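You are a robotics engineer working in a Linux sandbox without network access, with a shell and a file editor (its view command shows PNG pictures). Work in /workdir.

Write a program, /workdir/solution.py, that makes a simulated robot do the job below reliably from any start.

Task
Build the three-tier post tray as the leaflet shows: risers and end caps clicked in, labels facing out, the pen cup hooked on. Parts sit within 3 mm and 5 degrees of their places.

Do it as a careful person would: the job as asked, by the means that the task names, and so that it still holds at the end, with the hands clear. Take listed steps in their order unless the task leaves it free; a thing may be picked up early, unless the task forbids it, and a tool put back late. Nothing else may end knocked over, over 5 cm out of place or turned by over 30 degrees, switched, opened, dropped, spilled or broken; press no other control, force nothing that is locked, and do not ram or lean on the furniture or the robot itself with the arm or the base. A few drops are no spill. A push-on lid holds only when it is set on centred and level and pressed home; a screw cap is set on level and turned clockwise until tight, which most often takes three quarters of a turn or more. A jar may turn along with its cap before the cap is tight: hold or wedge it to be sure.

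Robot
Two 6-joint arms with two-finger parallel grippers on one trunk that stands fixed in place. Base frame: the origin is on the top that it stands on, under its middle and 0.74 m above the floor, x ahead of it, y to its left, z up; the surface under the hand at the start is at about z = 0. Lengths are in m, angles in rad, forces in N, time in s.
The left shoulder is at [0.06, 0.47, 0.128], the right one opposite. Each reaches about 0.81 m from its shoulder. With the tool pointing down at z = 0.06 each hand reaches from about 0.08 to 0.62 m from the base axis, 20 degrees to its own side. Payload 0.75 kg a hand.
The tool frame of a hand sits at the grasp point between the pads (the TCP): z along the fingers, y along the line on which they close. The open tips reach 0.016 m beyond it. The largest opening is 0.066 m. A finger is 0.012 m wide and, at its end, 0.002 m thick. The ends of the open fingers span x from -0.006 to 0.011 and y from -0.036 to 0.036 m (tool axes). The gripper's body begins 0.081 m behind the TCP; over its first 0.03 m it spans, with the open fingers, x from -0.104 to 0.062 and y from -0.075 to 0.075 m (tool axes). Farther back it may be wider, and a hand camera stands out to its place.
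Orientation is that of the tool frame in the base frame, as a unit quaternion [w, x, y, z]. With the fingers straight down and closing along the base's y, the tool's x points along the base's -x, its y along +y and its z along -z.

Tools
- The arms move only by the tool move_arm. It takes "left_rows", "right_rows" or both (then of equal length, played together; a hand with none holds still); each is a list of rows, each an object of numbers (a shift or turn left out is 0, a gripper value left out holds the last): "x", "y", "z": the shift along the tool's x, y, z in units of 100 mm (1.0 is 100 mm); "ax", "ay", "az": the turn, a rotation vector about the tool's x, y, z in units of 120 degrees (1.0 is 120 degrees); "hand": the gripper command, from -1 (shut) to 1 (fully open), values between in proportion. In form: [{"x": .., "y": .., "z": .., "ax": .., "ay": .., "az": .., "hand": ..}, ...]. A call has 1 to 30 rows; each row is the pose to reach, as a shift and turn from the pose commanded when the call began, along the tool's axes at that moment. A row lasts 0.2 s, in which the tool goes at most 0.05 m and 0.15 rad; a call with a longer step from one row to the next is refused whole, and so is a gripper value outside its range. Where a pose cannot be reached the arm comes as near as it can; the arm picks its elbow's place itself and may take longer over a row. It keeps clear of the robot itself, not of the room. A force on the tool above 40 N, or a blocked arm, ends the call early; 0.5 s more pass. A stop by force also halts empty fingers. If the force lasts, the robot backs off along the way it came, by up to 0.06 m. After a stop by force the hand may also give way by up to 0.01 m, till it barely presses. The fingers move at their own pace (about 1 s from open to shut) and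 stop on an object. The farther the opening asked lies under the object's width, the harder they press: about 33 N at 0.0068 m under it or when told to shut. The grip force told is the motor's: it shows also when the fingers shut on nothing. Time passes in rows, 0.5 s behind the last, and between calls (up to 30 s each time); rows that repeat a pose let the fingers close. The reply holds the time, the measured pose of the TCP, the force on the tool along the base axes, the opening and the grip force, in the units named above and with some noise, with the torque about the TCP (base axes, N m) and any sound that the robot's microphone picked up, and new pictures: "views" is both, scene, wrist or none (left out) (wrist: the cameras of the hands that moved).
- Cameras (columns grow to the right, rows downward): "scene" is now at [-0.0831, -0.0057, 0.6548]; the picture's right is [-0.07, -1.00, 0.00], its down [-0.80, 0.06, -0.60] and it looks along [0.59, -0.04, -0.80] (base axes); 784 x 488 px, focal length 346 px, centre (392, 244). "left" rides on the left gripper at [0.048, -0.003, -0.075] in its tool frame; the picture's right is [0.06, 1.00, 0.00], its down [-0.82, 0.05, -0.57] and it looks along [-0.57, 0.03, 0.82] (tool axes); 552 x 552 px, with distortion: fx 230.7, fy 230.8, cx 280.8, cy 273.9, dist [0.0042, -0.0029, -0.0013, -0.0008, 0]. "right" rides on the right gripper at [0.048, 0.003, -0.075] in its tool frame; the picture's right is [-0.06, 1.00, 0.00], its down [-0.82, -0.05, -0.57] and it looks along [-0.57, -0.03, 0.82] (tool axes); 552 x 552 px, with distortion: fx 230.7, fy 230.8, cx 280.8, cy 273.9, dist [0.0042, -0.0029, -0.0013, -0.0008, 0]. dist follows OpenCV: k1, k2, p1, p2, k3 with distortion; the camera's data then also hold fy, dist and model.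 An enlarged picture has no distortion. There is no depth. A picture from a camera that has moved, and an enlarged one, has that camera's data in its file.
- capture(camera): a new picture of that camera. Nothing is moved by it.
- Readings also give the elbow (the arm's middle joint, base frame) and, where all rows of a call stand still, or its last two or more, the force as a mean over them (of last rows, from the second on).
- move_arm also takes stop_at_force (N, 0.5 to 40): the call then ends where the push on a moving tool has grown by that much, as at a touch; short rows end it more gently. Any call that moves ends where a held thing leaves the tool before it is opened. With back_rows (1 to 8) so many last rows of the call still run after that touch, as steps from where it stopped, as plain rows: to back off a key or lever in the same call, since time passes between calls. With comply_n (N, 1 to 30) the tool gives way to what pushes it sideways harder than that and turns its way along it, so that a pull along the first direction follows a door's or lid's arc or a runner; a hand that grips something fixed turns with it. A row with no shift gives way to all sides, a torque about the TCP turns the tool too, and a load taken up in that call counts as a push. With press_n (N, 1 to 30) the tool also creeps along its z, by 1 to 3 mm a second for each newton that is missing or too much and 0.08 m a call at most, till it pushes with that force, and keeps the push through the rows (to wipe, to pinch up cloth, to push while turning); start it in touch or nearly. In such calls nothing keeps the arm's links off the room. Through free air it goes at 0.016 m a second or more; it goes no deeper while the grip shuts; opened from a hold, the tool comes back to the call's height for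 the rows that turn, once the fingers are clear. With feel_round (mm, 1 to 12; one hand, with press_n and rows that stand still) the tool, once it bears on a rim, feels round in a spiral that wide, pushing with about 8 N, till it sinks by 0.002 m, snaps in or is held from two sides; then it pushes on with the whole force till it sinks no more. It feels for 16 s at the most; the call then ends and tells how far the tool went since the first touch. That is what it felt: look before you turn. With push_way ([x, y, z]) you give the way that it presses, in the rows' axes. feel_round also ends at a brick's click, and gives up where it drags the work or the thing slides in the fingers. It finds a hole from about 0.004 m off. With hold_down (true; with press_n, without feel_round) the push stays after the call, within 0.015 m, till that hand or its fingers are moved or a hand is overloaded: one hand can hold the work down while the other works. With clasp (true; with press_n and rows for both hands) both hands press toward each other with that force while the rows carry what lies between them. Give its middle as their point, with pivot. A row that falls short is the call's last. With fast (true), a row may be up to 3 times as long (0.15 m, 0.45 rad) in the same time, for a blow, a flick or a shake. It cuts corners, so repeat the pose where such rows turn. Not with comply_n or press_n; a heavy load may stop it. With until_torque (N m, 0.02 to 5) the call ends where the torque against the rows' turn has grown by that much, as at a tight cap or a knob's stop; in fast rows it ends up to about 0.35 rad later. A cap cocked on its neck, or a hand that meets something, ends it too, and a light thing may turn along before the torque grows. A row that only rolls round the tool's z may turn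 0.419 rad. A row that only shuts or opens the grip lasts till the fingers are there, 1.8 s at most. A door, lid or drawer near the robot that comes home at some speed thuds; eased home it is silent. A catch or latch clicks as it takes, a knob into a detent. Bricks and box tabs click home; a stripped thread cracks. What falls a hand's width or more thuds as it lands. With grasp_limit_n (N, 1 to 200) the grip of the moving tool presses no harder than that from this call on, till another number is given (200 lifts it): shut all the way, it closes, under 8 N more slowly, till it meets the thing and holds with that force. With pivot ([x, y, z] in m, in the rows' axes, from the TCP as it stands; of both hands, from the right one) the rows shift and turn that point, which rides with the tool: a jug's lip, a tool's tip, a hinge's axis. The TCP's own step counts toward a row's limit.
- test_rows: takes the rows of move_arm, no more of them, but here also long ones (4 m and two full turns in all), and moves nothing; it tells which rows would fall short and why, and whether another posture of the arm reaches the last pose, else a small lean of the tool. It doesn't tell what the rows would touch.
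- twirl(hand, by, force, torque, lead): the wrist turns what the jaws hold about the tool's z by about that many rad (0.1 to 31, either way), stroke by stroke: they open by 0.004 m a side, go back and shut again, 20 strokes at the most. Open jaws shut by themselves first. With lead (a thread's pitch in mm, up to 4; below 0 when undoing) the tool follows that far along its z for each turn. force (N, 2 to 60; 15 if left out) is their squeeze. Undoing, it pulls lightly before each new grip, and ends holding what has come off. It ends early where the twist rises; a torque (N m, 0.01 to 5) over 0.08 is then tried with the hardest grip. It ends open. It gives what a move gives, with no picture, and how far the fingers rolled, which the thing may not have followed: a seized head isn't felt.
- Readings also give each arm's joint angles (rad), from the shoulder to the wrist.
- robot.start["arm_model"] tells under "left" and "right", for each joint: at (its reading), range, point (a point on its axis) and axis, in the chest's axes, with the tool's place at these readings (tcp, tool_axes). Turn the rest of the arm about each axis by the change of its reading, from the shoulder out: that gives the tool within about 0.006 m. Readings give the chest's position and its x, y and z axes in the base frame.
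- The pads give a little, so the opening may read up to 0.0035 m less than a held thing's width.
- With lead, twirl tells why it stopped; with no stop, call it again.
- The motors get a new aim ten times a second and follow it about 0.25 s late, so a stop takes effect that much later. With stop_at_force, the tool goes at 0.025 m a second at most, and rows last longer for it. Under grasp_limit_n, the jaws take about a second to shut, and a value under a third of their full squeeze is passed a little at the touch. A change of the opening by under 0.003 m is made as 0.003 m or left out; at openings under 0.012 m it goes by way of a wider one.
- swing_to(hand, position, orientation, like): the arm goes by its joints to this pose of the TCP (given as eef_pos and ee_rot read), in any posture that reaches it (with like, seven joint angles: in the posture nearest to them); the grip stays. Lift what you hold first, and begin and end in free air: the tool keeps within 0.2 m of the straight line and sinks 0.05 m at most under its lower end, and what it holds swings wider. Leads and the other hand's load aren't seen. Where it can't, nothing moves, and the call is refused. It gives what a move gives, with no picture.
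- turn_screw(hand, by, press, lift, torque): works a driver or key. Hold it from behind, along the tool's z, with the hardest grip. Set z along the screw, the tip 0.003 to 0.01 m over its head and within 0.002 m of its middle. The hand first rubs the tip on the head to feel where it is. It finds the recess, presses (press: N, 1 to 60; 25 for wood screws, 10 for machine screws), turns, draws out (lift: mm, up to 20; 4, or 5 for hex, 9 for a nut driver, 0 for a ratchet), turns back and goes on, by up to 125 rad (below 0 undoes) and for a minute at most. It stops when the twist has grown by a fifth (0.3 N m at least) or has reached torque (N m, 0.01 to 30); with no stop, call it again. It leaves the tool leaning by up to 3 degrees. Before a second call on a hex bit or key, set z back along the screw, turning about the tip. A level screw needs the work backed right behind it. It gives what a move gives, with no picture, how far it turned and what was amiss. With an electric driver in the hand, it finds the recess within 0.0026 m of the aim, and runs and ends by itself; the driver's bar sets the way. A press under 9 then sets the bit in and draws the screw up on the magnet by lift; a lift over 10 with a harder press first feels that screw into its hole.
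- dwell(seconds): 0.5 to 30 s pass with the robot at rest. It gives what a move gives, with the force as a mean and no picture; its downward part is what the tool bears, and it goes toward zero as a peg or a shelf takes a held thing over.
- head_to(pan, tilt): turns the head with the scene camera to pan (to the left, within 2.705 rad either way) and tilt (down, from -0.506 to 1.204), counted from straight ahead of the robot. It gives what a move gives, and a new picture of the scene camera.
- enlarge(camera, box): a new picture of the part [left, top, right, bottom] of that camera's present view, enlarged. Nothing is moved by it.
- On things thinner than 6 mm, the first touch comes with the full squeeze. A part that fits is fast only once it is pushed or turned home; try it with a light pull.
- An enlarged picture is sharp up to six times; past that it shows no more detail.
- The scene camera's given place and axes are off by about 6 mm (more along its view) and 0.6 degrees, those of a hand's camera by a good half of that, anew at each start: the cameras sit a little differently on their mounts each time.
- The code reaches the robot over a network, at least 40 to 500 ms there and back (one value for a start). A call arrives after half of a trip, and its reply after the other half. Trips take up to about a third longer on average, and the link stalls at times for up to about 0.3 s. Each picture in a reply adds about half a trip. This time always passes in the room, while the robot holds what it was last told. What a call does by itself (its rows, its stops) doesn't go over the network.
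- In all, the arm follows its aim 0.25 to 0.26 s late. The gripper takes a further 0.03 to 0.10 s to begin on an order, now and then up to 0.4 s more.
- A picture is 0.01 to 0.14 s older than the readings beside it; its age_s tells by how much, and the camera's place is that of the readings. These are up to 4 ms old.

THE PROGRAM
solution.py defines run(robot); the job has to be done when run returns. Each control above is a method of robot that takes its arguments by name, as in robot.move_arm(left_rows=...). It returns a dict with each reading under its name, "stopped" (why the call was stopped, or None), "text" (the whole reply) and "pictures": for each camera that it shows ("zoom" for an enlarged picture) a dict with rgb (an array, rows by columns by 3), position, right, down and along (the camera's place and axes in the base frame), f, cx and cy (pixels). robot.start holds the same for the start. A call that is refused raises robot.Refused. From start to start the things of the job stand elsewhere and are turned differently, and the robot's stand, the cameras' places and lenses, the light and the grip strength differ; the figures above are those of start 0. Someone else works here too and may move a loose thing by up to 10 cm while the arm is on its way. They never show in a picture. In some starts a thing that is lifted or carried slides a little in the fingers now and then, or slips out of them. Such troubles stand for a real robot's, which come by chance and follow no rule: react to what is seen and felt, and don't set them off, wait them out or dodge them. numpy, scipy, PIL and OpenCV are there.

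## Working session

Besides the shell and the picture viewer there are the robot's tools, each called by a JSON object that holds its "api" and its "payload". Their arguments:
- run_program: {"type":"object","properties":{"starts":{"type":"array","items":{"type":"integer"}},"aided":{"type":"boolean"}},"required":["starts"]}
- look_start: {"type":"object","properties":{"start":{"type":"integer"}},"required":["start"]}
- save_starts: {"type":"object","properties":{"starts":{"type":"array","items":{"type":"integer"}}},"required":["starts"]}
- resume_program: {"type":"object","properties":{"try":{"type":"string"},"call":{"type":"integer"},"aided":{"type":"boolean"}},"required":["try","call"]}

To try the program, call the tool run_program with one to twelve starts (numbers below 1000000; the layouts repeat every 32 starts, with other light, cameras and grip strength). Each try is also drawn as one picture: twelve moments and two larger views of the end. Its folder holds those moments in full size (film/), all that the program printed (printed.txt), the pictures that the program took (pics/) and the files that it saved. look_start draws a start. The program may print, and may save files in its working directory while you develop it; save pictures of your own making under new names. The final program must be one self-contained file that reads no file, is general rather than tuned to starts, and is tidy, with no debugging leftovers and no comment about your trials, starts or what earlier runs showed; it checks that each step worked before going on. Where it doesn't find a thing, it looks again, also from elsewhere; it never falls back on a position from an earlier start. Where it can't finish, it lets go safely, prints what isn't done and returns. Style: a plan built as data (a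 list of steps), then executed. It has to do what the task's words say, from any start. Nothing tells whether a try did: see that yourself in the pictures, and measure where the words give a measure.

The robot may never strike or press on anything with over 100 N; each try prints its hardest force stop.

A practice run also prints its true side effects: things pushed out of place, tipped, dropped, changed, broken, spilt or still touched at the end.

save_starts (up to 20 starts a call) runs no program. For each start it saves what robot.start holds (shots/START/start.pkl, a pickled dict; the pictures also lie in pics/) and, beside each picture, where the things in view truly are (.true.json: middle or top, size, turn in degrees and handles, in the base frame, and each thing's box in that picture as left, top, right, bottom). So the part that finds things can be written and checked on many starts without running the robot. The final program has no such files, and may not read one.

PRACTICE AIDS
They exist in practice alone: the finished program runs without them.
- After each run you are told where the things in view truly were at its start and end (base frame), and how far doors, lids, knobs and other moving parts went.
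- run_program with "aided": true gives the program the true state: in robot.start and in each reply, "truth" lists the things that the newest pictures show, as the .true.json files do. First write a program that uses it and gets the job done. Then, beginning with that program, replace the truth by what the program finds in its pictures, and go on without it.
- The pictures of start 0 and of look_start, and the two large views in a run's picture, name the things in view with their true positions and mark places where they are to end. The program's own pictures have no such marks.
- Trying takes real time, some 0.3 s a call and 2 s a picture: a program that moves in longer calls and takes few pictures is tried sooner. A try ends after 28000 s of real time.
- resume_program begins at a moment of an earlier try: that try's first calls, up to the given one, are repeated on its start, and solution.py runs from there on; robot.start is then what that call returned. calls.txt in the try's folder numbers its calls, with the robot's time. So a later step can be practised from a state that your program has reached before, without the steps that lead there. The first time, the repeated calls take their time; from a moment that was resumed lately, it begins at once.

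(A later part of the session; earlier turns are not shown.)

```bash
cd /workdir && cat src/a_geom.py src/b_shapes.py src/d_parts.py
```

```text
import math
from contextlib import suppress
from dataclasses import dataclass, replace

import cv2
import numpy as np
from scipy import ndimage
from scipy.linalg import block_diag
from scipy.optimize import least_squares
from scipy.spatial.transform import Rotation

MM = 0.001
DEG = math.pi / 180
UP = np.array([0.0, 0.0, 1.0])


# ---------------------------------------------------------------- poses

def rot(vector):
    return cv2.Rodrigues(np.asarray(vector, float))[0]


def rotvec(matrix):
    return Rotation.from_matrix(matrix[:3, :3]).as_rotvec()


def pose(turn=None, origin=(0, 0, 0)):
    result = np.eye(4)
    if turn is not None:
        result[:3, :3] = turn
    result[:3, 3] = origin
    return result


def shift(x=0.0, y=0.0, z=0.0):
    return pose(None, (x, y, z))


def spin(axis, angle):
    result = np.eye(4)
    a, b = (axis + 1) % 3, (axis + 2) % 3
    result[a, a] = result[b, b] = math.cos(angle)
    result[b, a] = math.sin(angle)
    result[a, b] = -result[b, a]
    return result


def rx(angle):
    return spin(0, angle)


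def ry(angle):
    return spin(1, angle)


def rz(angle):
    return spin(2, angle)


def place(x=0.0, y=0.0, z=0.0, turn=0.0):
    """A level pose from mm and degrees."""
    return shift(x * MM, y * MM, z * MM) @ rz(turn * DEG)


def inv(frame):
    back = frame[:3, :3].T
    return pose(back, -back @ frame[:3, 3])


def apply(frame, points):
    return np.asarray(points, float) @ frame[:3, :3].T + frame[:3, 3]


def twist(frame):
    return np.concatenate([frame[:3, 3], rotvec(frame)])


def untwist(vector):
    return pose(rot(vector[3:]), vector[:3])


def heading(frame):
    return math.atan2(frame[1, 0], frame[0, 0])


def lean(frame):
    return math.acos(np.clip(frame[2, 2], -1, 1))


def wrap(angle):
    return (angle + math.pi) % (2 * math.pi) - math.pi


def norm(vector):
    return float(np.linalg.norm(vector))


def unit(vector):
    return np.asarray(vector, float) / max(norm(vector), 1e-12)


def blend(first, second, part):
    turn = rotvec(first[:3, :3].T @ second[:3, :3])
    return pose(first[:3, :3] @ rot(turn * part), first[:3, 3] + (second[:3, 3] - first[:3, 3]) * part)


# ---------------------------------------------------------------- shapes

TABLE_RGB = (190, 190, 180)
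BLACK, BLUE, ORANGE = (64, 64, 63), (45, 80, 135), (182, 90, 22)
GREEN, YELLOW, RED = (55, 130, 62), (190, 152, 35), (172, 56, 48)
WOOD, STEEL, GREY, WHITE = (156, 123, 80), (140, 135, 120), (100, 102, 98), (200, 200, 190)
HOLE, SOOT = (12, 12, 12), (40, 40, 38)
RING = np.array([rz(k * 30 * DEG)[:3, 0] for k in range(12)])


def lattice(low, high, gap):
    steps = [np.linspace(a, b, math.ceil((b - a) / gap) + 1) for a, b in zip(low, high)]
    return np.stack(np.meshgrid(*steps), -1).reshape(-1, len(steps))


class Shape:
    """Boxes and upright cones in a part's own frame, given in mm, with their edges."""

    def __init__(self):
        self.boxes, self.cones = [], []

    def box(self, x, y, z, rgb, side=0.6, trim=0.0):
        """side: brightness of upright faces; trim: how far the upright corners are rounded."""
        self.boxes.append((*np.sort([x, y, z]).ravel() * MM, *rgb, side, trim * MM))
        return self

    def cone(self, x, y, z, radii, rgb, side=0.6):
        self.cones.append((*np.array([x, y, *z, *radii]) * MM, *rgb, side))
        return self

    def done(self):
        boxes = np.array(self.boxes, float).reshape(-1, 11)
        self.cones = np.array(self.cones, float).reshape(-1, 10)
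        self.low, self.high = boxes[:, 0:6:2], boxes[:, 1:6:2]
        self.rgb = np.vstack([boxes[:, 6:9], self.cones[:, 6:9]])
        self.side = np.concatenate([boxes[:, 9], self.cones[:, 9]])
        lines = []
        for index, (low, high) in enumerate(zip(self.low, self.high)):
            trim = boxes[index, 10]
            for axis in range(2 if trim else 3):
                others = [k for k in range(3) if k != axis]
                for a in (low[others[0]], high[others[0]]):
                    for b in (low[others[1]], high[others[1]]):
                        ends = np.array([low + trim, high - trim])
                        ends[:, others] = a, b
                        lines.append((*ends.ravel(), index))
        self.lines = np.array(lines).reshape(-1, 7)
        self.hulls = [lattice(low, high, 9) for low, high in zip(self.low, self.high)]
        dots = [lattice(low, high, 0.012) for low, high in zip(self.low, self.high)]
        for x, y, z0, z1, r0, r1 in self.cones[:, :6]:
            rings = [RING * radius + (x, y, z) for z, radius in np.linspace((z0, r0), (z1, r1), 2 + int((z1 - z0) / 0.012))]
            self.hulls.append(np.vstack([rings[0], rings[-1]]))
            dots += [ring[::2] for ring in rings]
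        self.hull, dots = np.vstack(self.hulls), np.vstack(dots)
        self.dots = dots[np.unique(np.rint(dots / 0.006), axis=0, return_index=True)[1]]
        self.least, self.most = self.hull.min(0), self.hull.max(0)
        self.corners, self.middle = lattice(self.least, self.most, 9), (self.least + self.most) / 2
        self.radius = norm(self.most - self.middle)
        return self

    def shade(self, solids, points, normals, ways, up):
        """Colours in light from above. Outer walls mirror the table at a glancing view."""
        side, upright = self.side[solids], 1 - np.clip(normals @ up, -0.3, 1)
        outer = ((points - self.middle) * normals).sum(1) > 0
        light = 1 - upright * (1 - side)
        sheen = 0.25 * (1 - np.abs((normals * ways).sum(1))) ** 3 * outer * np.minimum(upright, 1)
        return np.sqrt((self.rgb[solids] * light[:, None]) ** 2 + np.outer(sheen, np.square(TABLE_RGB)))

    def distance(self, points):
        """From each point to the nearest solid; below zero inside it."""
        points, cones = points[:, None], self.cones
        outs = [np.maximum(self.low - points, points - self.high),
                np.stack([np.linalg.norm(points[..., :2] - cones[:, :2], axis=2) - cones[:, 4:6].max(1),
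                          np.maximum(cones[:, 2] - points[..., 2], points[..., 2] - cones[:, 3])], -1)]
        return np.hstack([np.linalg.norm(np.maximum(out, 0), axis=2) + np.minimum(out.max(2), 0) for out in outs]).min(1)

    def edges(self, eye, gap):
        """Points, tangents and solid numbers on all edges and outlines as seen from eye, gap (rad) apart."""
        lines = [self.lines]
        points, tangents, owners = [], [], []
        for k, (x, y, z0, z1, r0, r1) in enumerate(self.cones[:, :6]):
            index = len(self.low) + k
            away = math.hypot(eye[0] - x, eye[1] - y)
            ratio = (r0 + (r1 - r0) * (eye[2] - z0) / (z1 - z0)) / max(away, 1e-6)
            if abs(ratio) < 1 and z1 - z0 > MM:
                for sign in (-1, 1):
                    angle = math.atan2(eye[1] - y, eye[0] - x) + sign * math.acos(ratio)
                    c, s = math.cos(angle), math.sin(angle)
                    lines.append([[x + r0 * c, y + r0 * s, z0, x + r1 * c, y + r1 * s, z1, index]])
            for z, radius in ((z0, r0), (z1, r1))[int(z1 - z0 < 0.2 * MM):]:
                count = int(np.clip(2 * math.pi * radius / (gap * math.hypot(away, eye[2] - z)), 6, 90))
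                angle = np.arange(count) * 2 * math.pi / count
                c, s = np.cos(angle), np.sin(angle)
                points.append(np.stack([x + radius * c, y + radius * s, z + 0 * c], 1))
                tangents.append(np.stack([-s, c, 0 * c], 1))
                owners.append(np.full(count, index))
        lines = np.vstack(lines)
        if len(lines):
            first, second = lines[:, :3] - eye, lines[:, 3:6] - eye
            near, far = np.linalg.norm(first, axis=1), np.linalg.norm(second, axis=1)
            span = np.arccos(np.clip((first * second).sum(1) / (near * far), -1, 1))
            counts = np.minimum(span / gap + 0.5, 150).astype(int)
            which = np.repeat(np.arange(len(lines)), counts)
            part = (np.arange(len(which)) - np.repeat(np.cumsum(counts) - counts, counts) + 0.5) / counts[which]
            part = part * near[which] / (part * near[which] + (1 - part) * far[which])
            run = (second - first)[which]
            points.append(lines[which, :3] + part[:, None] * run)
            tangents.append(run / np.linalg.norm(run, axis=1)[:, None])
            owners.append(lines[which, 6].astype(int))
        return np.vstack(points), np.vstack(tangents), np.concatenate(owners)

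    def cast(self, eye, rays):
        """Depth, solid number and surface normal of the first hit of each ray."""
        rays = np.where(np.abs(rays) < 1e-9, 1e-9, rays)
        count = len(rays)
        rows = np.arange(count)
        depth, owner, normal = np.full(count, np.inf), np.zeros(count, int), np.zeros((count, 3))
        if len(self.low):
            a, b = (self.low - eye) / rays[:, None], (self.high - eye) / rays[:, None]
            enter, leave = np.minimum(a, b), np.maximum(a, b)
            hit = np.maximum(np.maximum(enter[..., 0], enter[..., 1]), enter[..., 2])
            out = np.minimum(np.minimum(leave[..., 0], leave[..., 1]), leave[..., 2])
            hit[(hit > out) | (hit < 0)] = np.inf
            owner = hit.argmin(1)
            depth = hit[rows, owner]
            axis = enter[rows, owner].argmax(1)
            normal[rows, axis] = -np.sign(rays[rows, axis])
        if len(self.cones):
            x, y, z0, z1, r0, r1 = self.cones[:, :6].T
            dx, dy, dz = rays.T[:, :, None]
            ox, oy, slope = eye[0] - x, eye[1] - y, (r1 - r0) / (z1 - z0)
            radius = r0 + slope * (eye[2] - z0)
            a = dx * dx + dy * dy - (slope * dz) ** 2 + 1e-15
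            b = ox * dx + oy * dy - radius * slope * dz
            root = b * b - a * (ox * ox + oy * oy - radius * radius)
            wall = (-b - np.sqrt(np.maximum(root, 0))) / a
            height = eye[2] + wall * dz
            wall[(root < 0) | (height < z0) | (height > z1) | (wall < 0)] = np.inf
            lid = (np.where(dz < 0, z1, z0) - eye[2]) / dz
            lid[((ox + lid * dx) ** 2 + (oy + lid * dy) ** 2 > np.where(dz < 0, r1, r0) ** 2) | (lid < 0)] = np.inf
            best = np.minimum(wall, lid).argmin(1)
            wall, lid = wall[rows, best], lid[rows, best]
            at = np.nonzero(np.minimum(wall, lid) < depth)[0]
            best, flat = best[at], (lid < wall)[at]
            depth[at], owner[at] = np.minimum(wall, lid)[at], len(self.low) + best
            outward = eye[:2] + depth[at, None] * rays[at, :2] - self.cones[best, :2]
            outward /= np.linalg.norm(outward, axis=1)[:, None] + 1e-12
            faces = np.column_stack([outward, -slope[best]]) / np.hypot(1, slope[best])[:, None]
            faces[flat] = -np.sign(rays[at[flat], 2:]) * UP
            normal[at] = faces
        return depth, owner, normal


# ---------------------------------------------------------------- the parts of the kit

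BOSSES = ((122, -62), (122, 62), (-122, 62), (-122, -62))
TRAY_HEIGHT, RISER_LENGTH, PEG_LENGTH, FOOT_HEIGHT, RACK_HEIGHT = 32, 55, 11, 3, 16
RACK_HOLES = [(x, 112.5 - 45 * k) for x in (24, -24) for k in range(6)]
STAND_SLOTS, GUIDES = (-15.5, 15.5), (-37, 37)


def tray_shape(rgb, foot=0, guides=()):
    """Origin under the middle of the floor; the low front wall is at -y."""
    shape = Shape().box((-113, 113), (-80, 80), (0, 3), np.array(rgb) * 0.9, 0.67)
    shape.box((-113, 113), (-80, -77), (3, 22), rgb).box((-113, 113), (77, 80), (3, TRAY_HEIGHT), rgb)
    for side in (-1, 1):
        shape.box((side * 110, side * 113), (-77, 77), (3, TRAY_HEIGHT), rgb)
    for x, y in BOSSES:
        shape.cone(x, y, (-foot, TRAY_HEIGHT), (10, 10), rgb)
        shape.cone(x, y, (TRAY_HEIGHT, TRAY_HEIGHT + 0.02), (4.6, 4.6), HOLE)
    for x in guides:
        for side in (-1, 1):
            shape.box((x + side * 3.5, x + side * 5), (71, 77), (3, TRAY_HEIGHT), rgb)
            shape.box((x + side * 3.5, x + side * 5), (-77, -71), (3, 22), rgb)
    return shape.done()


def peg(shape, root, way, rgb):
    neck, tip = root + way * (PEG_LENGTH - 3), root + way * PEG_LENGTH
    shape.cone(0, 0, (root, neck)[::way], (3.9, 3.9), rgb)
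    return shape.cone(0, 0, (neck, tip)[::way], (3.9, 1.9)[::way], rgb)


def riser_shape():
    """Origin in the middle, axis along z."""
    half = RISER_LENGTH / 2
    return peg(peg(Shape().cone(0, 0, (-half, half), (8, 8), STEEL), half, 1, STEEL), -half, -1, STEEL).done()


def cap_shape():
    """Origin where the peg leaves the head."""
    shape = Shape().cone(0, 0, (0, 10.5), (10, 10), SOOT).cone(0, 0, (10.5, 15.5), (10, 7), SOOT)
    return peg(shape, 0, -1, SOOT).done()


def label_shape(rgb):
    """Origin under the middle of its slot; the text is at -y."""
    shape = Shape().box((-27, 27), (-4, 4), (14, 28), rgb).box((-26.7, 26.7), (-2, 2), (0.3, 14), np.array(rgb) * 0.25)
    return shape.box((-27, 27), (-4, -2), (0, 14), rgb).box((-27, 27), (2, 4), (0, 14), rgb).done()


def divider_shape():
    return Shape().box((-1.5, 1.5), (-76, 76), (0, 44), WHITE, 0.55).done()


def cup_shape():
    """Origin under the middle of its body; the hook is at -x."""
    shape = Shape().box((-19.3, 19.3), (-23.5, 23.5), (1, 2), HOLE).box((-19.3, 19.3), (-23.5, 23.5), (0, 1), GREY)
    for a in (-1, 1):
        shape.box((a * 19.3, a * 21.3), (-23, 23), (0, 70), GREY, trim=0.1)
        shape.box((-19, 19), (a * 23.5, a * 25.5), (0, 70), GREY, trim=0.1)
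        for b in (-1, 1):
            shape.cone(a * 19.2, b * 23.4, (0, 69.9), (2.1, 2.1), GREY)
    shape.box((-30.3, -21.3), (-18, 18), (67.4, 70), GREY)
    return shape.box((-30.3, -27.3), (-18, 18), (51.5, 70), GREY).done()


def rack_shape():
    return Shape().box((-40, 40), (-130, 130), (0, RACK_HEIGHT), WOOD).done()


def stand_shape():
    """Origin between the two slots for the dividers."""
    shape = Shape().box((-59.4, 25.6), (-130, 130), (0, 5), WOOD).box((-48.3, -44.9), (-125, 125), (5, 28.5), WOOD)
    for x in STAND_SLOTS:
        for side in (-1, 1):
            shape.box((x + side * 1.8, x + side * 5.9), (-60, 60), (5, 18.4), WOOD)
    return shape.done()


def plan_shape():
    """The view from above on the leaflet. Origin in the middle of the board's lower edge; the print is at -x."""
    return Shape().box((-0.2, 0), (-142, -48), (13, 81), ORANGE).done()


def board_shape():
    return Shape().box((0.1, 20), (-213, 213), (0, 306), WHITE).done()


@dataclass(eq=False)
class Kind:
    """How a kind of thing lies, is held and is fitted. Lengths in mm.

    rests: its turns at rest on a level top, the usual one first. turns: motions that map it on itself.
    holds: grasp point, axis along which the fingers close, width, and how much worse the hold is;
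    from 1 on, a hold serves only to move the part. tilt: the hand's best slant.
    keys: points that have to meet their seat, within slack (x, y). entry: the way from first touch to home.
    slides: the axes (x, y) along which the seat does not centre it. stand_off: from the first touch to where
    the part waits. push: force (N) through the grip at home. mass (kg), and droop: how far (mm, degrees)
    that prises it round in the fingers.
    """

    rests: tuple = (rz(0),)
    turns: tuple = (rz(0),)
    holds: tuple = ()
    tilt: float = 0.0
    keys: tuple = ()
    slack: tuple = (0.9, 0.9)
    entry: float = PEG_LENGTH
    slides: tuple = (0, 0)
    stand_off: tuple = (0, 0, 15)
    push: float = 0.0
    mass: float = 0.02
    droop: tuple = (0, 0)

    def approach(self, seat):
        """The way from a seat, posed on the table, to where the part waits before it goes in."""
        return seat[:3, :3] @ (self.entry * UP + self.stand_off) * MM


QUARTER, OVER = math.pi / 2, rx(math.pi)
SPINS = tuple(rz(k * 15 * DEG) for k in range(24))
CLOSING = {"x": rz(QUARTER), "y": rz(0), "z": rx(QUARTER)}
FIXED, LEAFLET = Kind(), Kind(rests=(ry(0.515),))
TRAY = Kind(holds=(((0, 78.5, 22), "y", 3, 0), ((0, -78.5, 22), "y", 3, 0.3), ((-111.5, 0, 22), "x", 3, 0.4),
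                   ((111.5, 0, 22), "x", 3, 0.4)),
            keys=tuple((x, y, 0) for x, y in BOSSES), slack=(1.3, 1.3), stand_off=(0, 0, 25), push=5,
            mass=0.13, droop=(0, 1))
BOTTOM_TRAY = replace(TRAY, holds=tuple((*hold[:3], 20 * hold[3]) for hold in TRAY.holds), mass=0.6, droop=(3.5, 7))
TRAYS = TRAY, BOTTOM_TRAY
RISER = Kind(rests=(rx(QUARTER),), turns=SPINS + tuple(turn @ OVER for turn in SPINS),
             holds=(((0, 0, 16), "y", 16, 0),), tilt=0.5, keys=((0, 0, -RISER_LENGTH / 2 - PEG_LENGTH),), push=17)
CAP = Kind(rests=(rx(QUARTER), OVER), turns=SPINS, holds=(((0, 0, 6), "y", 20, 0), ((0, 0, -8), "y", 7.8, 1.5)),
           tilt=0.4, keys=((0, 0, -PEG_LENGTH),), push=17)
LABEL = Kind(rests=(rz(0), rx(QUARTER), rx(-QUARTER), OVER),
             holds=(*(((x, 0, 21), "y", 8, 0.9 * bool(x)) for x in (0, -19, 19)), ((0, 0, 14), "x", 54, 1),
                    *(((x, 0, 14), "z", 28, 1 + bool(x)) for x in (0, -19, 19))),
             tilt=0.2, keys=((-27, 0, 0), (27, 0, 0)), slack=(1.1, 0.7), entry=14, slides=(1, 0), push=6)
DIVIDER = Kind(rests=(ry(QUARTER),), turns=(rz(0), rz(math.pi)), holds=(((0, 0, 35), "x", 3, 0),),
               keys=((0, -76, 0), (0, 76, 0)), slack=(1.2, 0.8), entry=29, push=5)
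CUP = Kind(rests=(rz(0), rx(QUARTER), rx(-QUARTER), ry(QUARTER), ry(-QUARTER + 0.13), OVER),
           holds=(((0, 0, 58), "y", 51, 0), ((20.3, 0, 62), "x", 2, 0.3), ((0, -24.5, 62), "y", 2, 0.4),
                  ((0, 24.5, 62), "y", 2, 0.4), ((0, 0, 32), "y", 51, 1), ((0, 0, 28), "x", 42.6, 1)),
           keys=((-29, -18, 51.5), (-29, 18, 51.5)), slack=(0.9, 1.1), entry=16, slides=(0, 1),
           stand_off=(20, 0, 12))


class Part(Frame):
    """A thing on the table, with its main colour and the range of brightness in which that shows."""

    def __init__(self, name, kind, shape, rgb, light=(0.45, 1.35)):
        super().__init__(name, np.eye(4), None, shape, kind is RISER)
        self.kind, self.rgb, self.light = kind, rgb, light
        self.lost, self.doubted, self.read, self.clicked, self.fitted = True, False, kind is not LABEL, False, False
        self.backdrop, self.origin, self.searches, self.moves, self.presses = None, None, 0, 0, 0

    def resting(self, turn, middle, level=0.0):
        """Its pose with this turn on a level, its middle over the given point."""
        x, y, _ = middle - apply(turn, self.shape.middle)
        return shift(x, y, level - min(apply(turn, self.shape.hull)[:, 2].min(), 0)) @ turn

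    @property
    def bottom(self):
        """The part under this one that stands on the table."""
        return self.parent.bottom if isinstance(self.parent, Part) else self

    @property
    def middle(self):
        return apply(self.world, self.shape.middle)


def kit():
    """All things of the job by name, in the order in which they are looked for."""
    parts = [Part("blue tray", TRAY, tray_shape(BLUE), BLUE), Part("orange tray", TRAY, tray_shape(ORANGE, 0, GUIDES), ORANGE),
             Part("black tray", BOTTOM_TRAY, tray_shape(BLACK, FOOT_HEIGHT), BLACK, (0.15, 1.35)),
             Part("leaflet", LEAFLET, plan_shape(), ORANGE, (0.4, 1.1)),
             Part("rack", FIXED, rack_shape(), WOOD), Part("stand", FIXED, stand_shape(), WOOD)]
    for number, (x, y) in enumerate(RACK_HOLES):
        if number < 8:
            part = Part(f"riser {number + 1}", RISER, riser_shape(), STEEL, (0.4, 1.5))
        else:
            part = Part(f"end cap {number - 7}", CAP, cap_shape(), SOOT, (0.25, 2.0))
        part.local, part.parent, part.lost = place(x, y, RACK_HEIGHT + RISER_LENGTH / 2 * (number < 8)), parts[4], False
        parts.append(part)
    for number, x in enumerate(STAND_SLOTS):
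        part = Part(f"divider {number + 1}", DIVIDER, divider_shape(), WHITE, (0.4, 1.3))
        part.local, part.parent, part.lost = place(x, 0, 5), parts[5], False
        parts.append(part)
    parts.append(Part("pen cup", CUP, cup_shape(), GREY, (0.3, 1.15)))
    parts += [Part(name + " label", LABEL, label_shape(rgb), rgb)
              for name, rgb in (("green", GREEN), ("yellow", YELLOW), ("red", RED))]
    return {part.name: part for part in parts}
```

```bash
cd /workdir && cat src/c_vision.py src/f_cell.py
```

```text
# ---------------------------------------------------------------- fitting shapes to pictures

class Frame:
    """A pose that rides on a parent frame (None: the table). With a shape, it is a thing that shows."""

    def __init__(self, name, local, parent=None, shape=None, shiny=False):
        self.name, self.local, self.parent, self.shape, self.shiny = name, local, parent, shape, shiny
        self.lost = False

    @property
    def known(self):
        return not self.lost and (self.parent is None or self.parent.known)

    @property
    def world(self):
        return self.local if self.parent is None else self.parent.world @ self.local

    def put(self, world, parent=None):
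        self.parent = parent
        self.local = world if parent is None else inv(parent.world) @ world

    def rides(self, other):
        return self is other or (self.parent is not None and self.parent.rides(other))


class View:
    """An undistorted picture, the frame of its camera, and the pixels that the robot itself covers."""

    def __init__(self, picture, camera):
        self.camera, self.rgb = camera, np.ascontiguousarray(picture["rgb"])
        self.f = float(picture["f"])
        self.centre = np.array([picture["cx"] - 0.5, picture["cy"] - 0.5])
        self.size = np.array(self.rgb.shape[1::-1])
        if picture.get("dist") is not None:
            lens = np.array([[self.f, 0, self.centre[0]], [0, picture["fy"], self.centre[1]], [0, 0, 1]])
            plain = np.array([[self.f, 0, self.centre[0]], [0, self.f, self.centre[1]], [0, 0, 1]])
            maps = cv2.initUndistortRectifyMap(lens, np.array(picture["dist"], float), None, plain,
                                               tuple(self.size), cv2.CV_32FC1)
            self.rgb = cv2.remap(self.rgb, *maps, cv2.INTER_CUBIC, borderMode=cv2.BORDER_REPLICATE)
        self.covered = np.zeros(self.rgb.shape[:2], np.uint8)
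        self.blurred = {}

    def tones(self, blur):
        if blur not in self.blurred:
            self.blurred[blur] = cv2.GaussianBlur(self.rgb.astype(np.float32), (0, 0), blur)
        return self.blurred[blur]

    def pixels(self, points):
        local = apply(inv(self.camera.world), points)
        depth = local[..., 2:]
        return local[..., :2] / np.maximum(depth, 1e-4) * self.f + self.centre, depth[..., 0]

    def rays(self, pixels):
        flat = (np.asarray(pixels, float) - self.centre) / self.f
        return np.concatenate([flat, np.ones_like(flat[..., :1])], -1) @ self.camera.world[:3, :3].T

    def on_level(self, pixels, height):
        eye, rays = self.camera.world[:3, 3], self.rays(pixels)
        return eye + rays * ((height - eye[2]) / rays[..., 2:])

    def clear(self, pixels, margin=2):
        inside = ((pixels >= margin) & (pixels < self.size - 1 - margin)).all(-1)
        whole = np.clip(np.rint(pixels), 0, self.size - 1).astype(int)
        return inside & (self.covered[whole[..., 1], whole[..., 0]] == 0)

    def sample(self, image, pixels):
        pixels = np.asarray(pixels, np.float32)
        grid = pixels.reshape(len(pixels), -1, 2)
        values = cv2.remap(image, grid[..., 0], grid[..., 1], cv2.INTER_LINEAR, borderMode=cv2.BORDER_REPLICATE)
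        return values.reshape(pixels.shape[:-1] + image.shape[2:])

    def bounds(self, thing):
        pixels, depth = self.pixels(apply(thing.world, thing.shape.corners))
        if depth.max() < 0.01:
            return np.full(2, -2.0), np.full(2, -1.0)
        if depth.min() < 0.01:
            return np.zeros(2), self.size * 1.0
        return pixels.min(0), pixels.max(0)

    def shows(self, thing):
        low, high = self.bounds(thing)
        return bool((high > 0).all() and (low < self.size).all())

    def render(self, things, pixels):
        """Thing number (-1: none), solid number, depth and expected colour at these pixels."""
        eye, rays = self.camera.world[:3, 3], self.rays(pixels)
        count = len(pixels)
        which, solid, depth = np.full(count, -1), np.zeros(count, int), np.full(count, np.inf)
        colour = np.tile(np.array(TABLE_RGB, float), (count, 1))
        for number, thing in enumerate(things):
            low, high = self.bounds(thing)
            at = np.nonzero(((pixels >= low) & (pixels <= high)).all(1))[0]
            if len(at):
                world = thing.world
                origin, ways = apply(inv(world), eye), rays[at] @ world[:3, :3]
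                hit, owner, normal = thing.shape.cast(origin, ways)
                nearer = hit < depth[at]
                at, ways, hit, owner, normal = (each[nearer] for each in (at, ways, hit, owner, normal))
                which[at], solid[at], depth[at] = number, owner, hit
                colour[at] = thing.shape.shade(owner, origin + ways * hit[:, None], normal, units(ways), world[2, :3])
        return which, solid, depth, colour


def tone(rgb):
    return np.sqrt(np.maximum(rgb, 0) + 8)


def lengths(vectors):
    return np.linalg.norm(vectors, axis=-1) + 1e-9


def units(vectors):
    return vectors / lengths(vectors)[..., None]


class Edges:
    """The edges that some things should show in a view, each with the colour steps found across it."""

    STEPS = 15

    def __init__(self, view, things, wanted, scale):
        self.view, self.things, self.scale = view, [t for t in things if view.shows(t)], scale
        self.count = 0
        camera = view.camera.world
        eye = camera[:3, 3]
        found = []
        for number, thing in enumerate(self.things):
            if thing in wanted:
                world = thing.world
                points, tangents, solids = thing.shape.edges(apply(inv(world), eye), (3.5 + 1.2 * scale) / view.f)
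                found.append((points, apply(world, points), tangents @ world[:3, :3].T, solids,
                              np.full(len(points), number)))
        if not found:
            return
        local, points, tangents, solids, owners = (np.concatenate(part) for part in zip(*found))
        pixels, depth = view.pixels(points)
        along = view.pixels(points + tangents * 1e-4)[0] - pixels
        along /= np.linalg.norm(along, axis=1)[:, None] + 1e-12
        across = along[:, ::-1] * (1, -1)
        probe = 0.2 + 0.7 * scale
        keep = np.nonzero((depth > 0.02) & view.clear(pixels + across * 2 * probe) &
                          view.clear(pixels - across * 2 * probe))[0]
        if not len(keep):
            return
        offsets = np.array([-0.1, 0.1, -probe, probe])[:, None, None]
        which, solid, hit, colour = view.render(self.things, (pixels[keep] + offsets * across[keep]).reshape(-1, 2))
        which, solid, hit = which.reshape(4, -1), solid.reshape(4, -1), hit.reshape(4, -1)
        colour = tone(colour).reshape(4, -1, 3)
        step = colour[3] - colour[2]
        contrast = np.linalg.norm(step, axis=1)
        shiny = np.array([t.shiny for t in self.things] + [False])[which[2:]].any(0)
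        mine = which == owners[keep]
        seen = (hit[:2] > depth[keep] * (1 - 2 / view.f) - 0.3 * MM).all(0)
        seen &= (mine[:2] & (solid[:2] == solids[keep])).any(0) & mine[2:].any(0)
        seen &= (((colour[1] - colour[0]) * step).sum(1) > 0.6 * contrast) & (contrast > 0.9)
        seen &= (mine[2:] | (hit[2:] > depth[keep] - 4 * MM)).all(0)
        keep = keep[seen]
        self.count = len(keep)
        if not self.count:
            return
        self.local, self.owners, self.solids = local[keep], owners[keep], solids[keep]
        self.pixels, self.across = pixels[keep], across[keep]
        self.outline = (which[0] != which[1])[seen]
        self.spots = np.arange(-self.STEPS, self.STEPS + 1) * scale * 0.4
        image = view.tones(round(0.3 + 0.45 * scale, 2))
        strip = self.pixels[:, None] + self.spots[:, None] * self.across[:, None]
        values = sum(view.sample(image, strip + k * (1 + 0.4 * scale) * along[keep][:, None]) for k in (-1, 0, 1)) / 3
        tones, tint = tone(values), (units(colour[3]) - units(colour[2]))[seen]
        middle = values[:, self.STEPS - 5:self.STEPS + 6].mean(1, keepdims=True)
        slopes = 2 * np.gradient(values ** 2 / (2 * middle.clip(1)), axis=1) / tone(middle)
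        by_light = np.einsum("nsc,nc->ns", units(slopes), units(step[seen])).clip(0, 1) ** 3
        by_hue = np.einsum("nsc,nc->ns", np.gradient(units(tones), axis=1), units(tint))
        by_hue = (by_hue * lengths(tones) / (0.25 * lengths(np.gradient(tones, axis=1)))).clip(0, 1) ** 2
        tinted = np.clip((lengths(tint)[:, None] - 0.06) / 0.08, 0, 1)
        answer = lengths(slopes) * np.where(shiny[seen, None], 0.6, tinted * by_hue + (1 - tinted) * by_light)
        left, middle, right = answer[:, :-2], answer[:, 1:-1], answer[:, 2:]
        peak = (middle > left) & (middle >= right) & view.clear(strip[:, 1:-1], 0)
        peak[:, [0, -1]] = False
        expected = np.where(shiny, 2.0, np.minimum(contrast, 6))[seen, None]
        self.strength = np.where(peak, np.clip((middle - 0.25) / (0.4 * expected), 0, 1), 0)
        self.places = self.spots[1:-1] + 0.2 * scale * (left - right) / np.minimum(left - 2 * middle + right, -1e-9) * peak
        self.trust = np.clip(expected[:, 0] / 5, 0.25, 1) * np.where(self.outline, 1, 0.6)

    def points(self):
        worlds = np.array([t.world for t in self.things])[self.owners]
        return np.einsum("nij,nj->ni", worlds[:, :3, :3], self.local) + worlds[:, :3, 3]

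    def match(self, spread):
        """How far each edge lies from the steps near it, and how well it is matched (0 to 1)."""
        points = self.points()
        pixels, depth = self.view.pixels(points)
        gaps = self.places - ((pixels - self.pixels) * self.across).sum(1)[:, None]
        weights = self.strength * np.exp(-0.5 * (gaps / spread) ** 2)
        total = weights.sum(1)
        return points, pixels, depth, (weights * gaps).sum(1) / (total + 1e-9), weights.max(1)

    def equations(self, spread):
        """For each thing, the normal equations of its small motion against the camera, in the table's axes."""
        points, pixels, depth, gap, quality = self.match(spread)
        slant = -((pixels - self.view.centre) * self.across).sum(1) / self.view.f
        push = np.column_stack([self.across, slant]) @ self.view.camera.world[:3, :3].T * (self.view.f / depth[:, None])
        rows = np.hstack([push, np.cross(points, push)])
        weight = self.trust * quality / (quality + 0.15) * np.minimum(self.strength.max(1) * 2, 1) / self.scale ** 2
        for number in np.unique(self.owners):
            mine = self.owners == number
            weighted = rows[mine].T * weight[mine]
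            matrix = weighted @ rows[mine]
            soften = np.linalg.inv(np.eye(6) + matrix * doubt(0.12, 0.12, 0, 0) ** 2)
            yield self.things[number], soften @ matrix, soften @ weighted @ gap[mine]

    def support(self, thing):
        """Weighted number of a thing's edge points that should show, and of those that do."""
        if not self.count or thing not in self.things:
            return 0.0, 0.0
        mine = self.owners == self.things.index(thing)
        quality = self.match(1.0 * self.scale)[4]
        return float(self.trust[mine].sum()), float((self.trust * quality)[mine].sum())


class World:
    """All frames, with the joint covariance of their small errors along and about their own axes."""

    def __init__(self):
        self.frames, self.spread, self.edges = [], np.zeros((0, 0)), []

    @property
    def things(self):
        return [frame for frame in self.frames if frame.shape and frame.known]

    def add(self, frame, unsure, axes=None):
        self.frames.append(frame)
        self.spread = np.pad(self.spread, (0, 6))
        self.loosen(frame, unsure, axes)
        return frame

    def slot(self, frame):
        first = 6 * self.frames.index(frame)
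        return slice(first, first + 6)

    def loosen(self, frame, unsure, axes=None):
        """Adds doubt, given in the axes of a pose or else in those of the table."""
        turn = np.kron(np.eye(2), frame.world[:3, :3].T @ (np.eye(3) if axes is None else axes[:3, :3]))
        at = self.slot(frame)
        self.spread[at, at] += turn * unsure ** 2 @ turn.T

    def put(self, frame, where, parent, unsure, axes=None):
        frame.put(where, parent)
        frame.lost = False
        self.spread[self.slot(frame)] = self.spread[:, self.slot(frame)] = 0
        self.loosen(frame, unsure, axes)

    def turn(self, frame, motion):
        """Turns a frame about its own origin, keeping its doubt."""
        at, back = self.slot(frame), np.kron(np.eye(2), motion[:3, :3].T)
        frame.local = frame.local @ motion
        self.spread[at] = back @ self.spread[at]
        self.spread[:, at] = self.spread[:, at] @ back.T

    def saved(self):
        return [(frame.local, frame.parent, frame.lost) for frame in self.frames], self.spread.copy()

    def restore(self, saved):
        for frame, state in zip(self.frames, saved[0]):
            frame.local, frame.parent, frame.lost = state
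        self.spread = saved[1].copy()

    def lever(self, frame):
        """How the errors of all frames move this one."""
        rows = np.zeros((6, len(self.spread)))
        while frame is not None:
            world, part = frame.world, rows[:, self.slot(frame)]
            part[:3, :3] = part[3:, 3:] = world[:3, :3]
            part[:3, 3:] = np.cross(world[:3, 3], world[:3, :3].T).T
            frame = frame.parent
        return rows

    def unsure(self, thing, other):
        """Largest standard deviation of a corner of the thing as seen from the other frame."""
        lever = self.lever(thing) - self.lever(other)
        spread = lever @ self.spread @ lever.T
        rows = np.array([np.hstack([np.eye(3), np.cross(corner, np.eye(3))])
                         for corner in apply(thing.world, thing.shape.corners)])
        return math.sqrt(max(np.einsum("kij,jl,kil->ki", rows, spread, rows).max(), 0))

    def fit(self, views, wanted, coarsest, scenery=None):
        """Moves the frames until the edges of the wanted things lie on the colour steps in the views."""
        starts, size = [frame.local for frame in self.frames], len(self.spread)
        drift, spread, scenery = np.zeros(size), self.spread, scenery or self.things
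        for scale in np.geomspace(max(coarsest, 1), 1, 2 + round(math.log(max(coarsest, 1), 2))):
            self.edges = [edges for edges in (Edges(view, scenery, wanted, scale) for view in views) if edges.count]
            if not self.edges:
                break
            levers = {frame: self.lever(frame) for frame in [*wanted, *(view.camera for view in views)]}
            for width in (2.5, 1.7, 1.2, 0.9, 0.8):
                parts = [(levers[thing] - levers[edges.view.camera], matrix, pull)
                         for edges in self.edges for thing, matrix, pull in edges.equations(width * scale)]
                lever = np.vstack([part[0] for part in parts])
                matrix, pull = block_diag(*(part[1] for part in parts)), np.concatenate([part[2] for part in parts])
                cross = self.spread @ lever.T
                gain = np.linalg.solve(np.eye(len(pull)) + lever @ cross @ matrix, cross.T).T
                drift = gain @ (pull + matrix @ (lever @ drift))
                for frame, start, part in zip(self.frames, starts, drift.reshape(-1, 6)):
                    frame.local = start @ untwist(part) if part.any() else start
            spread = self.spread - gain @ matrix @ cross.T
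        self.spread = (spread + spread.T) / 2

    def support(self, *things):
        """After a fit: how many edge points of these things should show, and the share of them that does."""
        due, met = np.sum([(0, 0)] + [edges.support(thing) for edges in self.edges for thing in things], axis=0)
        return float(due), float(met / max(due, 1e-9))


def doubt(level, height, tilt, turn):
    """Standard deviations in mm and degrees as a six-vector."""
    return np.array([level * MM, level * MM, height * MM, tilt * DEG, tilt * DEG, turn * DEG])


def camera_pose(picture):
    axes = np.column_stack([picture["right"], picture["down"], picture["along"]])
    u, _, v = np.linalg.svd(axes)
    return pose(u @ v, picture["position"])


# ---------------------------------------------------------------- both arms, the cameras and the room

class Cell:
    """The robot with what it knows of the table: looks, and moves clear of everything."""

    def __init__(self, robot):
        self.link, self.world = Link(robot), World()
        self.arms = self.link.arms = [Arm(self.link, self.world, side) for side in ("left", "right")]
        self.head = self.world.add(Frame("head", camera_pose(robot.start["pictures"]["scene"])), np.zeros(6))
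        self.eye = self.world.add(Frame("eye", np.eye(4), self.head), doubt(7, 7, 0.7, 0.7))
        room = Shape().box((-150, 60), (-60, 60), (0, 30), GREY).box((-150, 35), (-35, 35), (0, 700), GREY)
        for side in (-1, 1):
            room.box((-150, 10), (side * 405, side * 535), (0, 75), GREY)
            for height, radius in ((10, 106), (85, 68), (260, 52)):
                room.cone(60, side * 470, (0, height), (radius, radius), GREY)
        self.parts = kit()
        for part in self.parts.values():
            self.world.add(part, doubt(0.5, 0.3, 0.8, 0.5))
        self.board = Frame("leaflet's board", np.eye(4), self.parts["leaflet"], board_shape())
        wall = Shape().box((190, 300), (-1100, 1100), (0, 900), WHITE).done()
        self.fixtures = [Frame("robot", np.eye(4), None, room.done()), self.board,
                         Frame("wall", inv(LEAFLET.rests[0]), self.board, wall)]
        self.overview, self.gains, self.chance = None, {}, np.random.default_rng(1)

    def other(self, arm):
        return self.arms[1 - self.arms.index(arm)]

    @property
    def movables(self):
        """The parts that lie about on the table."""
        return [part for part in self.world.things if part.parent is None and part.kind.holds and not part.fitted]

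    @property
    def holder(self):
        return next((arm for arm in self.arms if arm.held), None)

    def family(self, part):
        return [thing for thing in self.world.things if thing.rides(part)]

    def view(self, picture, camera):
        view = View(picture, camera)
        for arm in self.arms:
            arm.cover(view)
        return view

    def capture(self, arm=None):
        name = arm.side if arm else "scene"
        reply = self.link.call("capture", camera=name)
        if not arm:
            self.head.local = camera_pose(reply["pictures"][name])
        view = self.view(reply["pictures"][name], arm.camera if arm else self.eye)
        if not arm:
            self.overview = view
        return view

    def enlarge(self, view, points, most=5.0):
        """A closer picture, from the camera of the view, that holds these points."""
        pixels = np.clip(view.pixels(points)[0], 0, view.size)
        zoom = np.clip((view.size / (np.ptp(pixels, axis=0) + 16)).min(), 1.01, most)
        size = np.rint(view.size / zoom)
        corner = np.clip(np.rint((pixels.min(0) + pixels.max(0) - size) / 2), 0, view.size - size)
        name = next((arm.side for arm in self.arms if arm.camera is view.camera), "scene")
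        reply = self.link.call("enlarge", camera=name, box=[int(k) for k in (*corner, *(corner + size))])
        return self.view(reply["pictures"]["zoom"], view.camera)

    def fit(self, views, focus):
        """Fits all that shows, leaving out what does not match; tells the share of matched edges of each focus."""
        world = self.world
        wanted = [thing for thing in world.things if any(view.shows(thing) for view in views)]
        for thing in wanted:
            world.loosen(thing, doubt(0.1, 0.05, 0.03, 0.03) * (1 if thing.parent is None else 0.3))
        coarsest = 1.0
        for view in views:
            for thing in focus:
                depth = view.pixels(apply(thing.world, thing.shape.middle))[1]
                coarsest = max(coarsest, 0.45 * world.unsure(thing, view.camera) * view.f / max(depth, 0.06))
        saved, tries = world.saved(), []
        for scale in [scale for scale in (3, 7) if 1.4 * scale < coarsest] + [min(coarsest, 12)]:
            world.restore(saved)
            world.fit(views, wanted, scale)
            shares = [world.support(*things)[1] for things in (wanted, focus or wanted)]
            tries.append((sum(shares), scale, {thing: world.support(thing) for thing in wanted}, world.saved()))
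            if min(shares) > 0.5:
                break
        _, scale, support, fitted = max(tries, key=lambda each: each[0])
        world.restore(fitted)
        matched = [thing for thing, (due, share) in support.items() if share > 0.15 or due < 8]
        if len(matched) < len(wanted):
            world.restore(saved)
            world.fit(views, matched, scale)
        return [support.get(thing, (0, 0)) for thing in focus]

    def look(self, arm, *focus):
        return self.fit([self.capture(arm)], focus)

    def close_up(self, *things):
        return self.enlarge(self.overview, np.vstack([apply(thing.world, thing.shape.corners) for thing in things]))

    def watch(self, *focus):
        return self.fit([self.close_up(*focus)], focus)

    def clearance(self, arm, joints, opening, held=None, skip=()):
        """Least gap between the arm, with a held (shape, pose in the hand), and all things but the skipped ones."""
        tool, centres, radii = arm.balls(joints, opening)
        limbs = len(centres) - len(FINGER_DOTS) * 2 - len(PALM_DOTS)
        own = np.arange(len(centres)) >= len(centres) - limbs
        if held:
            dots = apply(tool @ held[1], held[0].dots)
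            centres, radii = np.vstack([centres, dots]), np.append(radii, np.zeros(len(dots)))
            own = np.append(own, np.zeros(len(dots), bool))
        least = min((centres[:, 2] - radii).min(), arm.leeway(joints, opening), 0.05)
        for thing in self.world.things + self.fixtures:
            if thing in skip or thing.rides(arm.hand) or not thing.known:
                continue
            local, shape = apply(inv(thing.world), centres), thing.shape
            near = np.maximum(shape.least - local, local - shape.most).max(1) - radii < least
            if thing is self.fixtures[0]:
                near &= ~own
            if near.any():
                least = min(least, (shape.distance(local[near]) - radii[near]).min())
        other = self.other(arm)
        _, others, sizes = other.balls(other.joints, other.opening)
        gaps = np.linalg.norm(centres[::3, None] - others[::3], axis=2) - radii[::3, None] - sizes[::3]
        return min(least, gaps.min() - 0.03)

    def route(self, arm, goal, opening):
        """Joint readings of a free way to the goal, by way of raised postures or a searched detour where needed."""
        held = arm.held and (arm.held.shape, arm.held.local)

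        def gap(joints):
            return self.clearance(arm, joints, opening, held)

        def free(first, second):
            count = 2 + int(np.abs((second - first) * (0.7, 0.7, 0.5, 0.2, 0.25, 0.2)).sum() / 0.025)
            return all(gap(joints) >= min([0.022] + [room - 0.3 * abs(room) - 0.001 + 0.03 * norm(joints - end)
                                                     for end, room in ends])
                       for joints in np.linspace(first, second, count + 1)[1:])

        def ladder(joints):
            """Ways to postures one above the other: straight up as far as the arm reaches, then leaning back."""
            ways = [[joints]]
            for rise in (0.035, 0.04, 0.05, 0.06, 0.07):
                last = ways[-1][-1]
                upright = arm.solve(shift(z=rise) @ arm.balls(last, 0)[0], 0.04)
                back = np.clip(last + rise * np.array([0, -2.5, 0.5, 0, 2, 0]), LOWEST - 0.04, HIGHEST + 0.04)
                rung = next((rung for rung in [upright, back][int(not upright[2] > 0.6):] if free(last, rung)), None)
                if rung is None:
                    break
                ways.append(ways[-1] + [rung])
            return ways

        def shortened(way):
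            if len(way) < 3:
                return way
            skip = next(k for k in range(len(way) - 1, 0, -1) if k == 1 or free(way[0], way[k]))
            return way[:1] + shortened(way[skip:])

        ends = [(joints, gap(joints)) for joints in (arm.joints, goal)]
        if free(arm.joints, goal):
            return [goal]
        outs, ins = trees = ladder(arm.joints), ladder(goal)
        for a, b in sorted(np.ndindex(len(outs), len(ins)), key=sum)[1:]:
            if free(outs[a][-1], ins[b][-1]):
                return outs[a][1:] + ins[b][::-1]
        for turn in range(600):
            target = self.chance.dirichlet((0.6, 0.6, 0.6)) @ [arm.joints, goal, PARKED] + self.chance.normal(0, 0.25, 6)
            way = min(trees[turn % 2], key=lambda way: norm(way[-1] - target))
            step = np.clip(way[-1] + unit(target - way[-1]) * self.chance.uniform(0.08, 0.5), LOWEST, HIGHEST)
            if free(way[-1], step):
                trees[turn % 2].append(way + [step])
                rest = min(trees[1 - turn % 2], key=lambda other: norm(other[-1] - step))
                if free(step, rest[-1]):
                    return shortened((way + [step] + rest[::-1])[::-1 if turn % 2 else 1])[1:]
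        raise Stopped(f"no free way for the {arm.side} arm")

    def travel(self, arm, goal, opening=None):
        other = self.other(arm)
        if not other.parked and goal is not PARKED:
            self.travel(other, PARKED)
        arm.follow(self.route(arm, goal, max(arm.opening, opening or 0)), opening)

    def park(self):
        for arm in self.arms:
            if not arm.parked:
                self.travel(arm, PARKED)

    def calibrate(self, arm):
        """Finds where a hand's camera sits on the hand, by the open fingers as seen against several backgrounds."""
        views = [View(self.link.robot.start["pictures"][arm.side], arm.camera)]
        for posture in (PARKED, PARKED - np.sign(arm.mount[1, 3]) * np.array([0.5, 0, 0, 0, 0, 0])):
            self.travel(arm, posture, WIDEST)
            views.append(self.capture(arm))
        match, lens = arm.find_fingers(views)
        log("fingers", match, twist(inv(arm.lens) @ lens) * U6)
        if match > 0.4:
            arm.camera.local = lens
```

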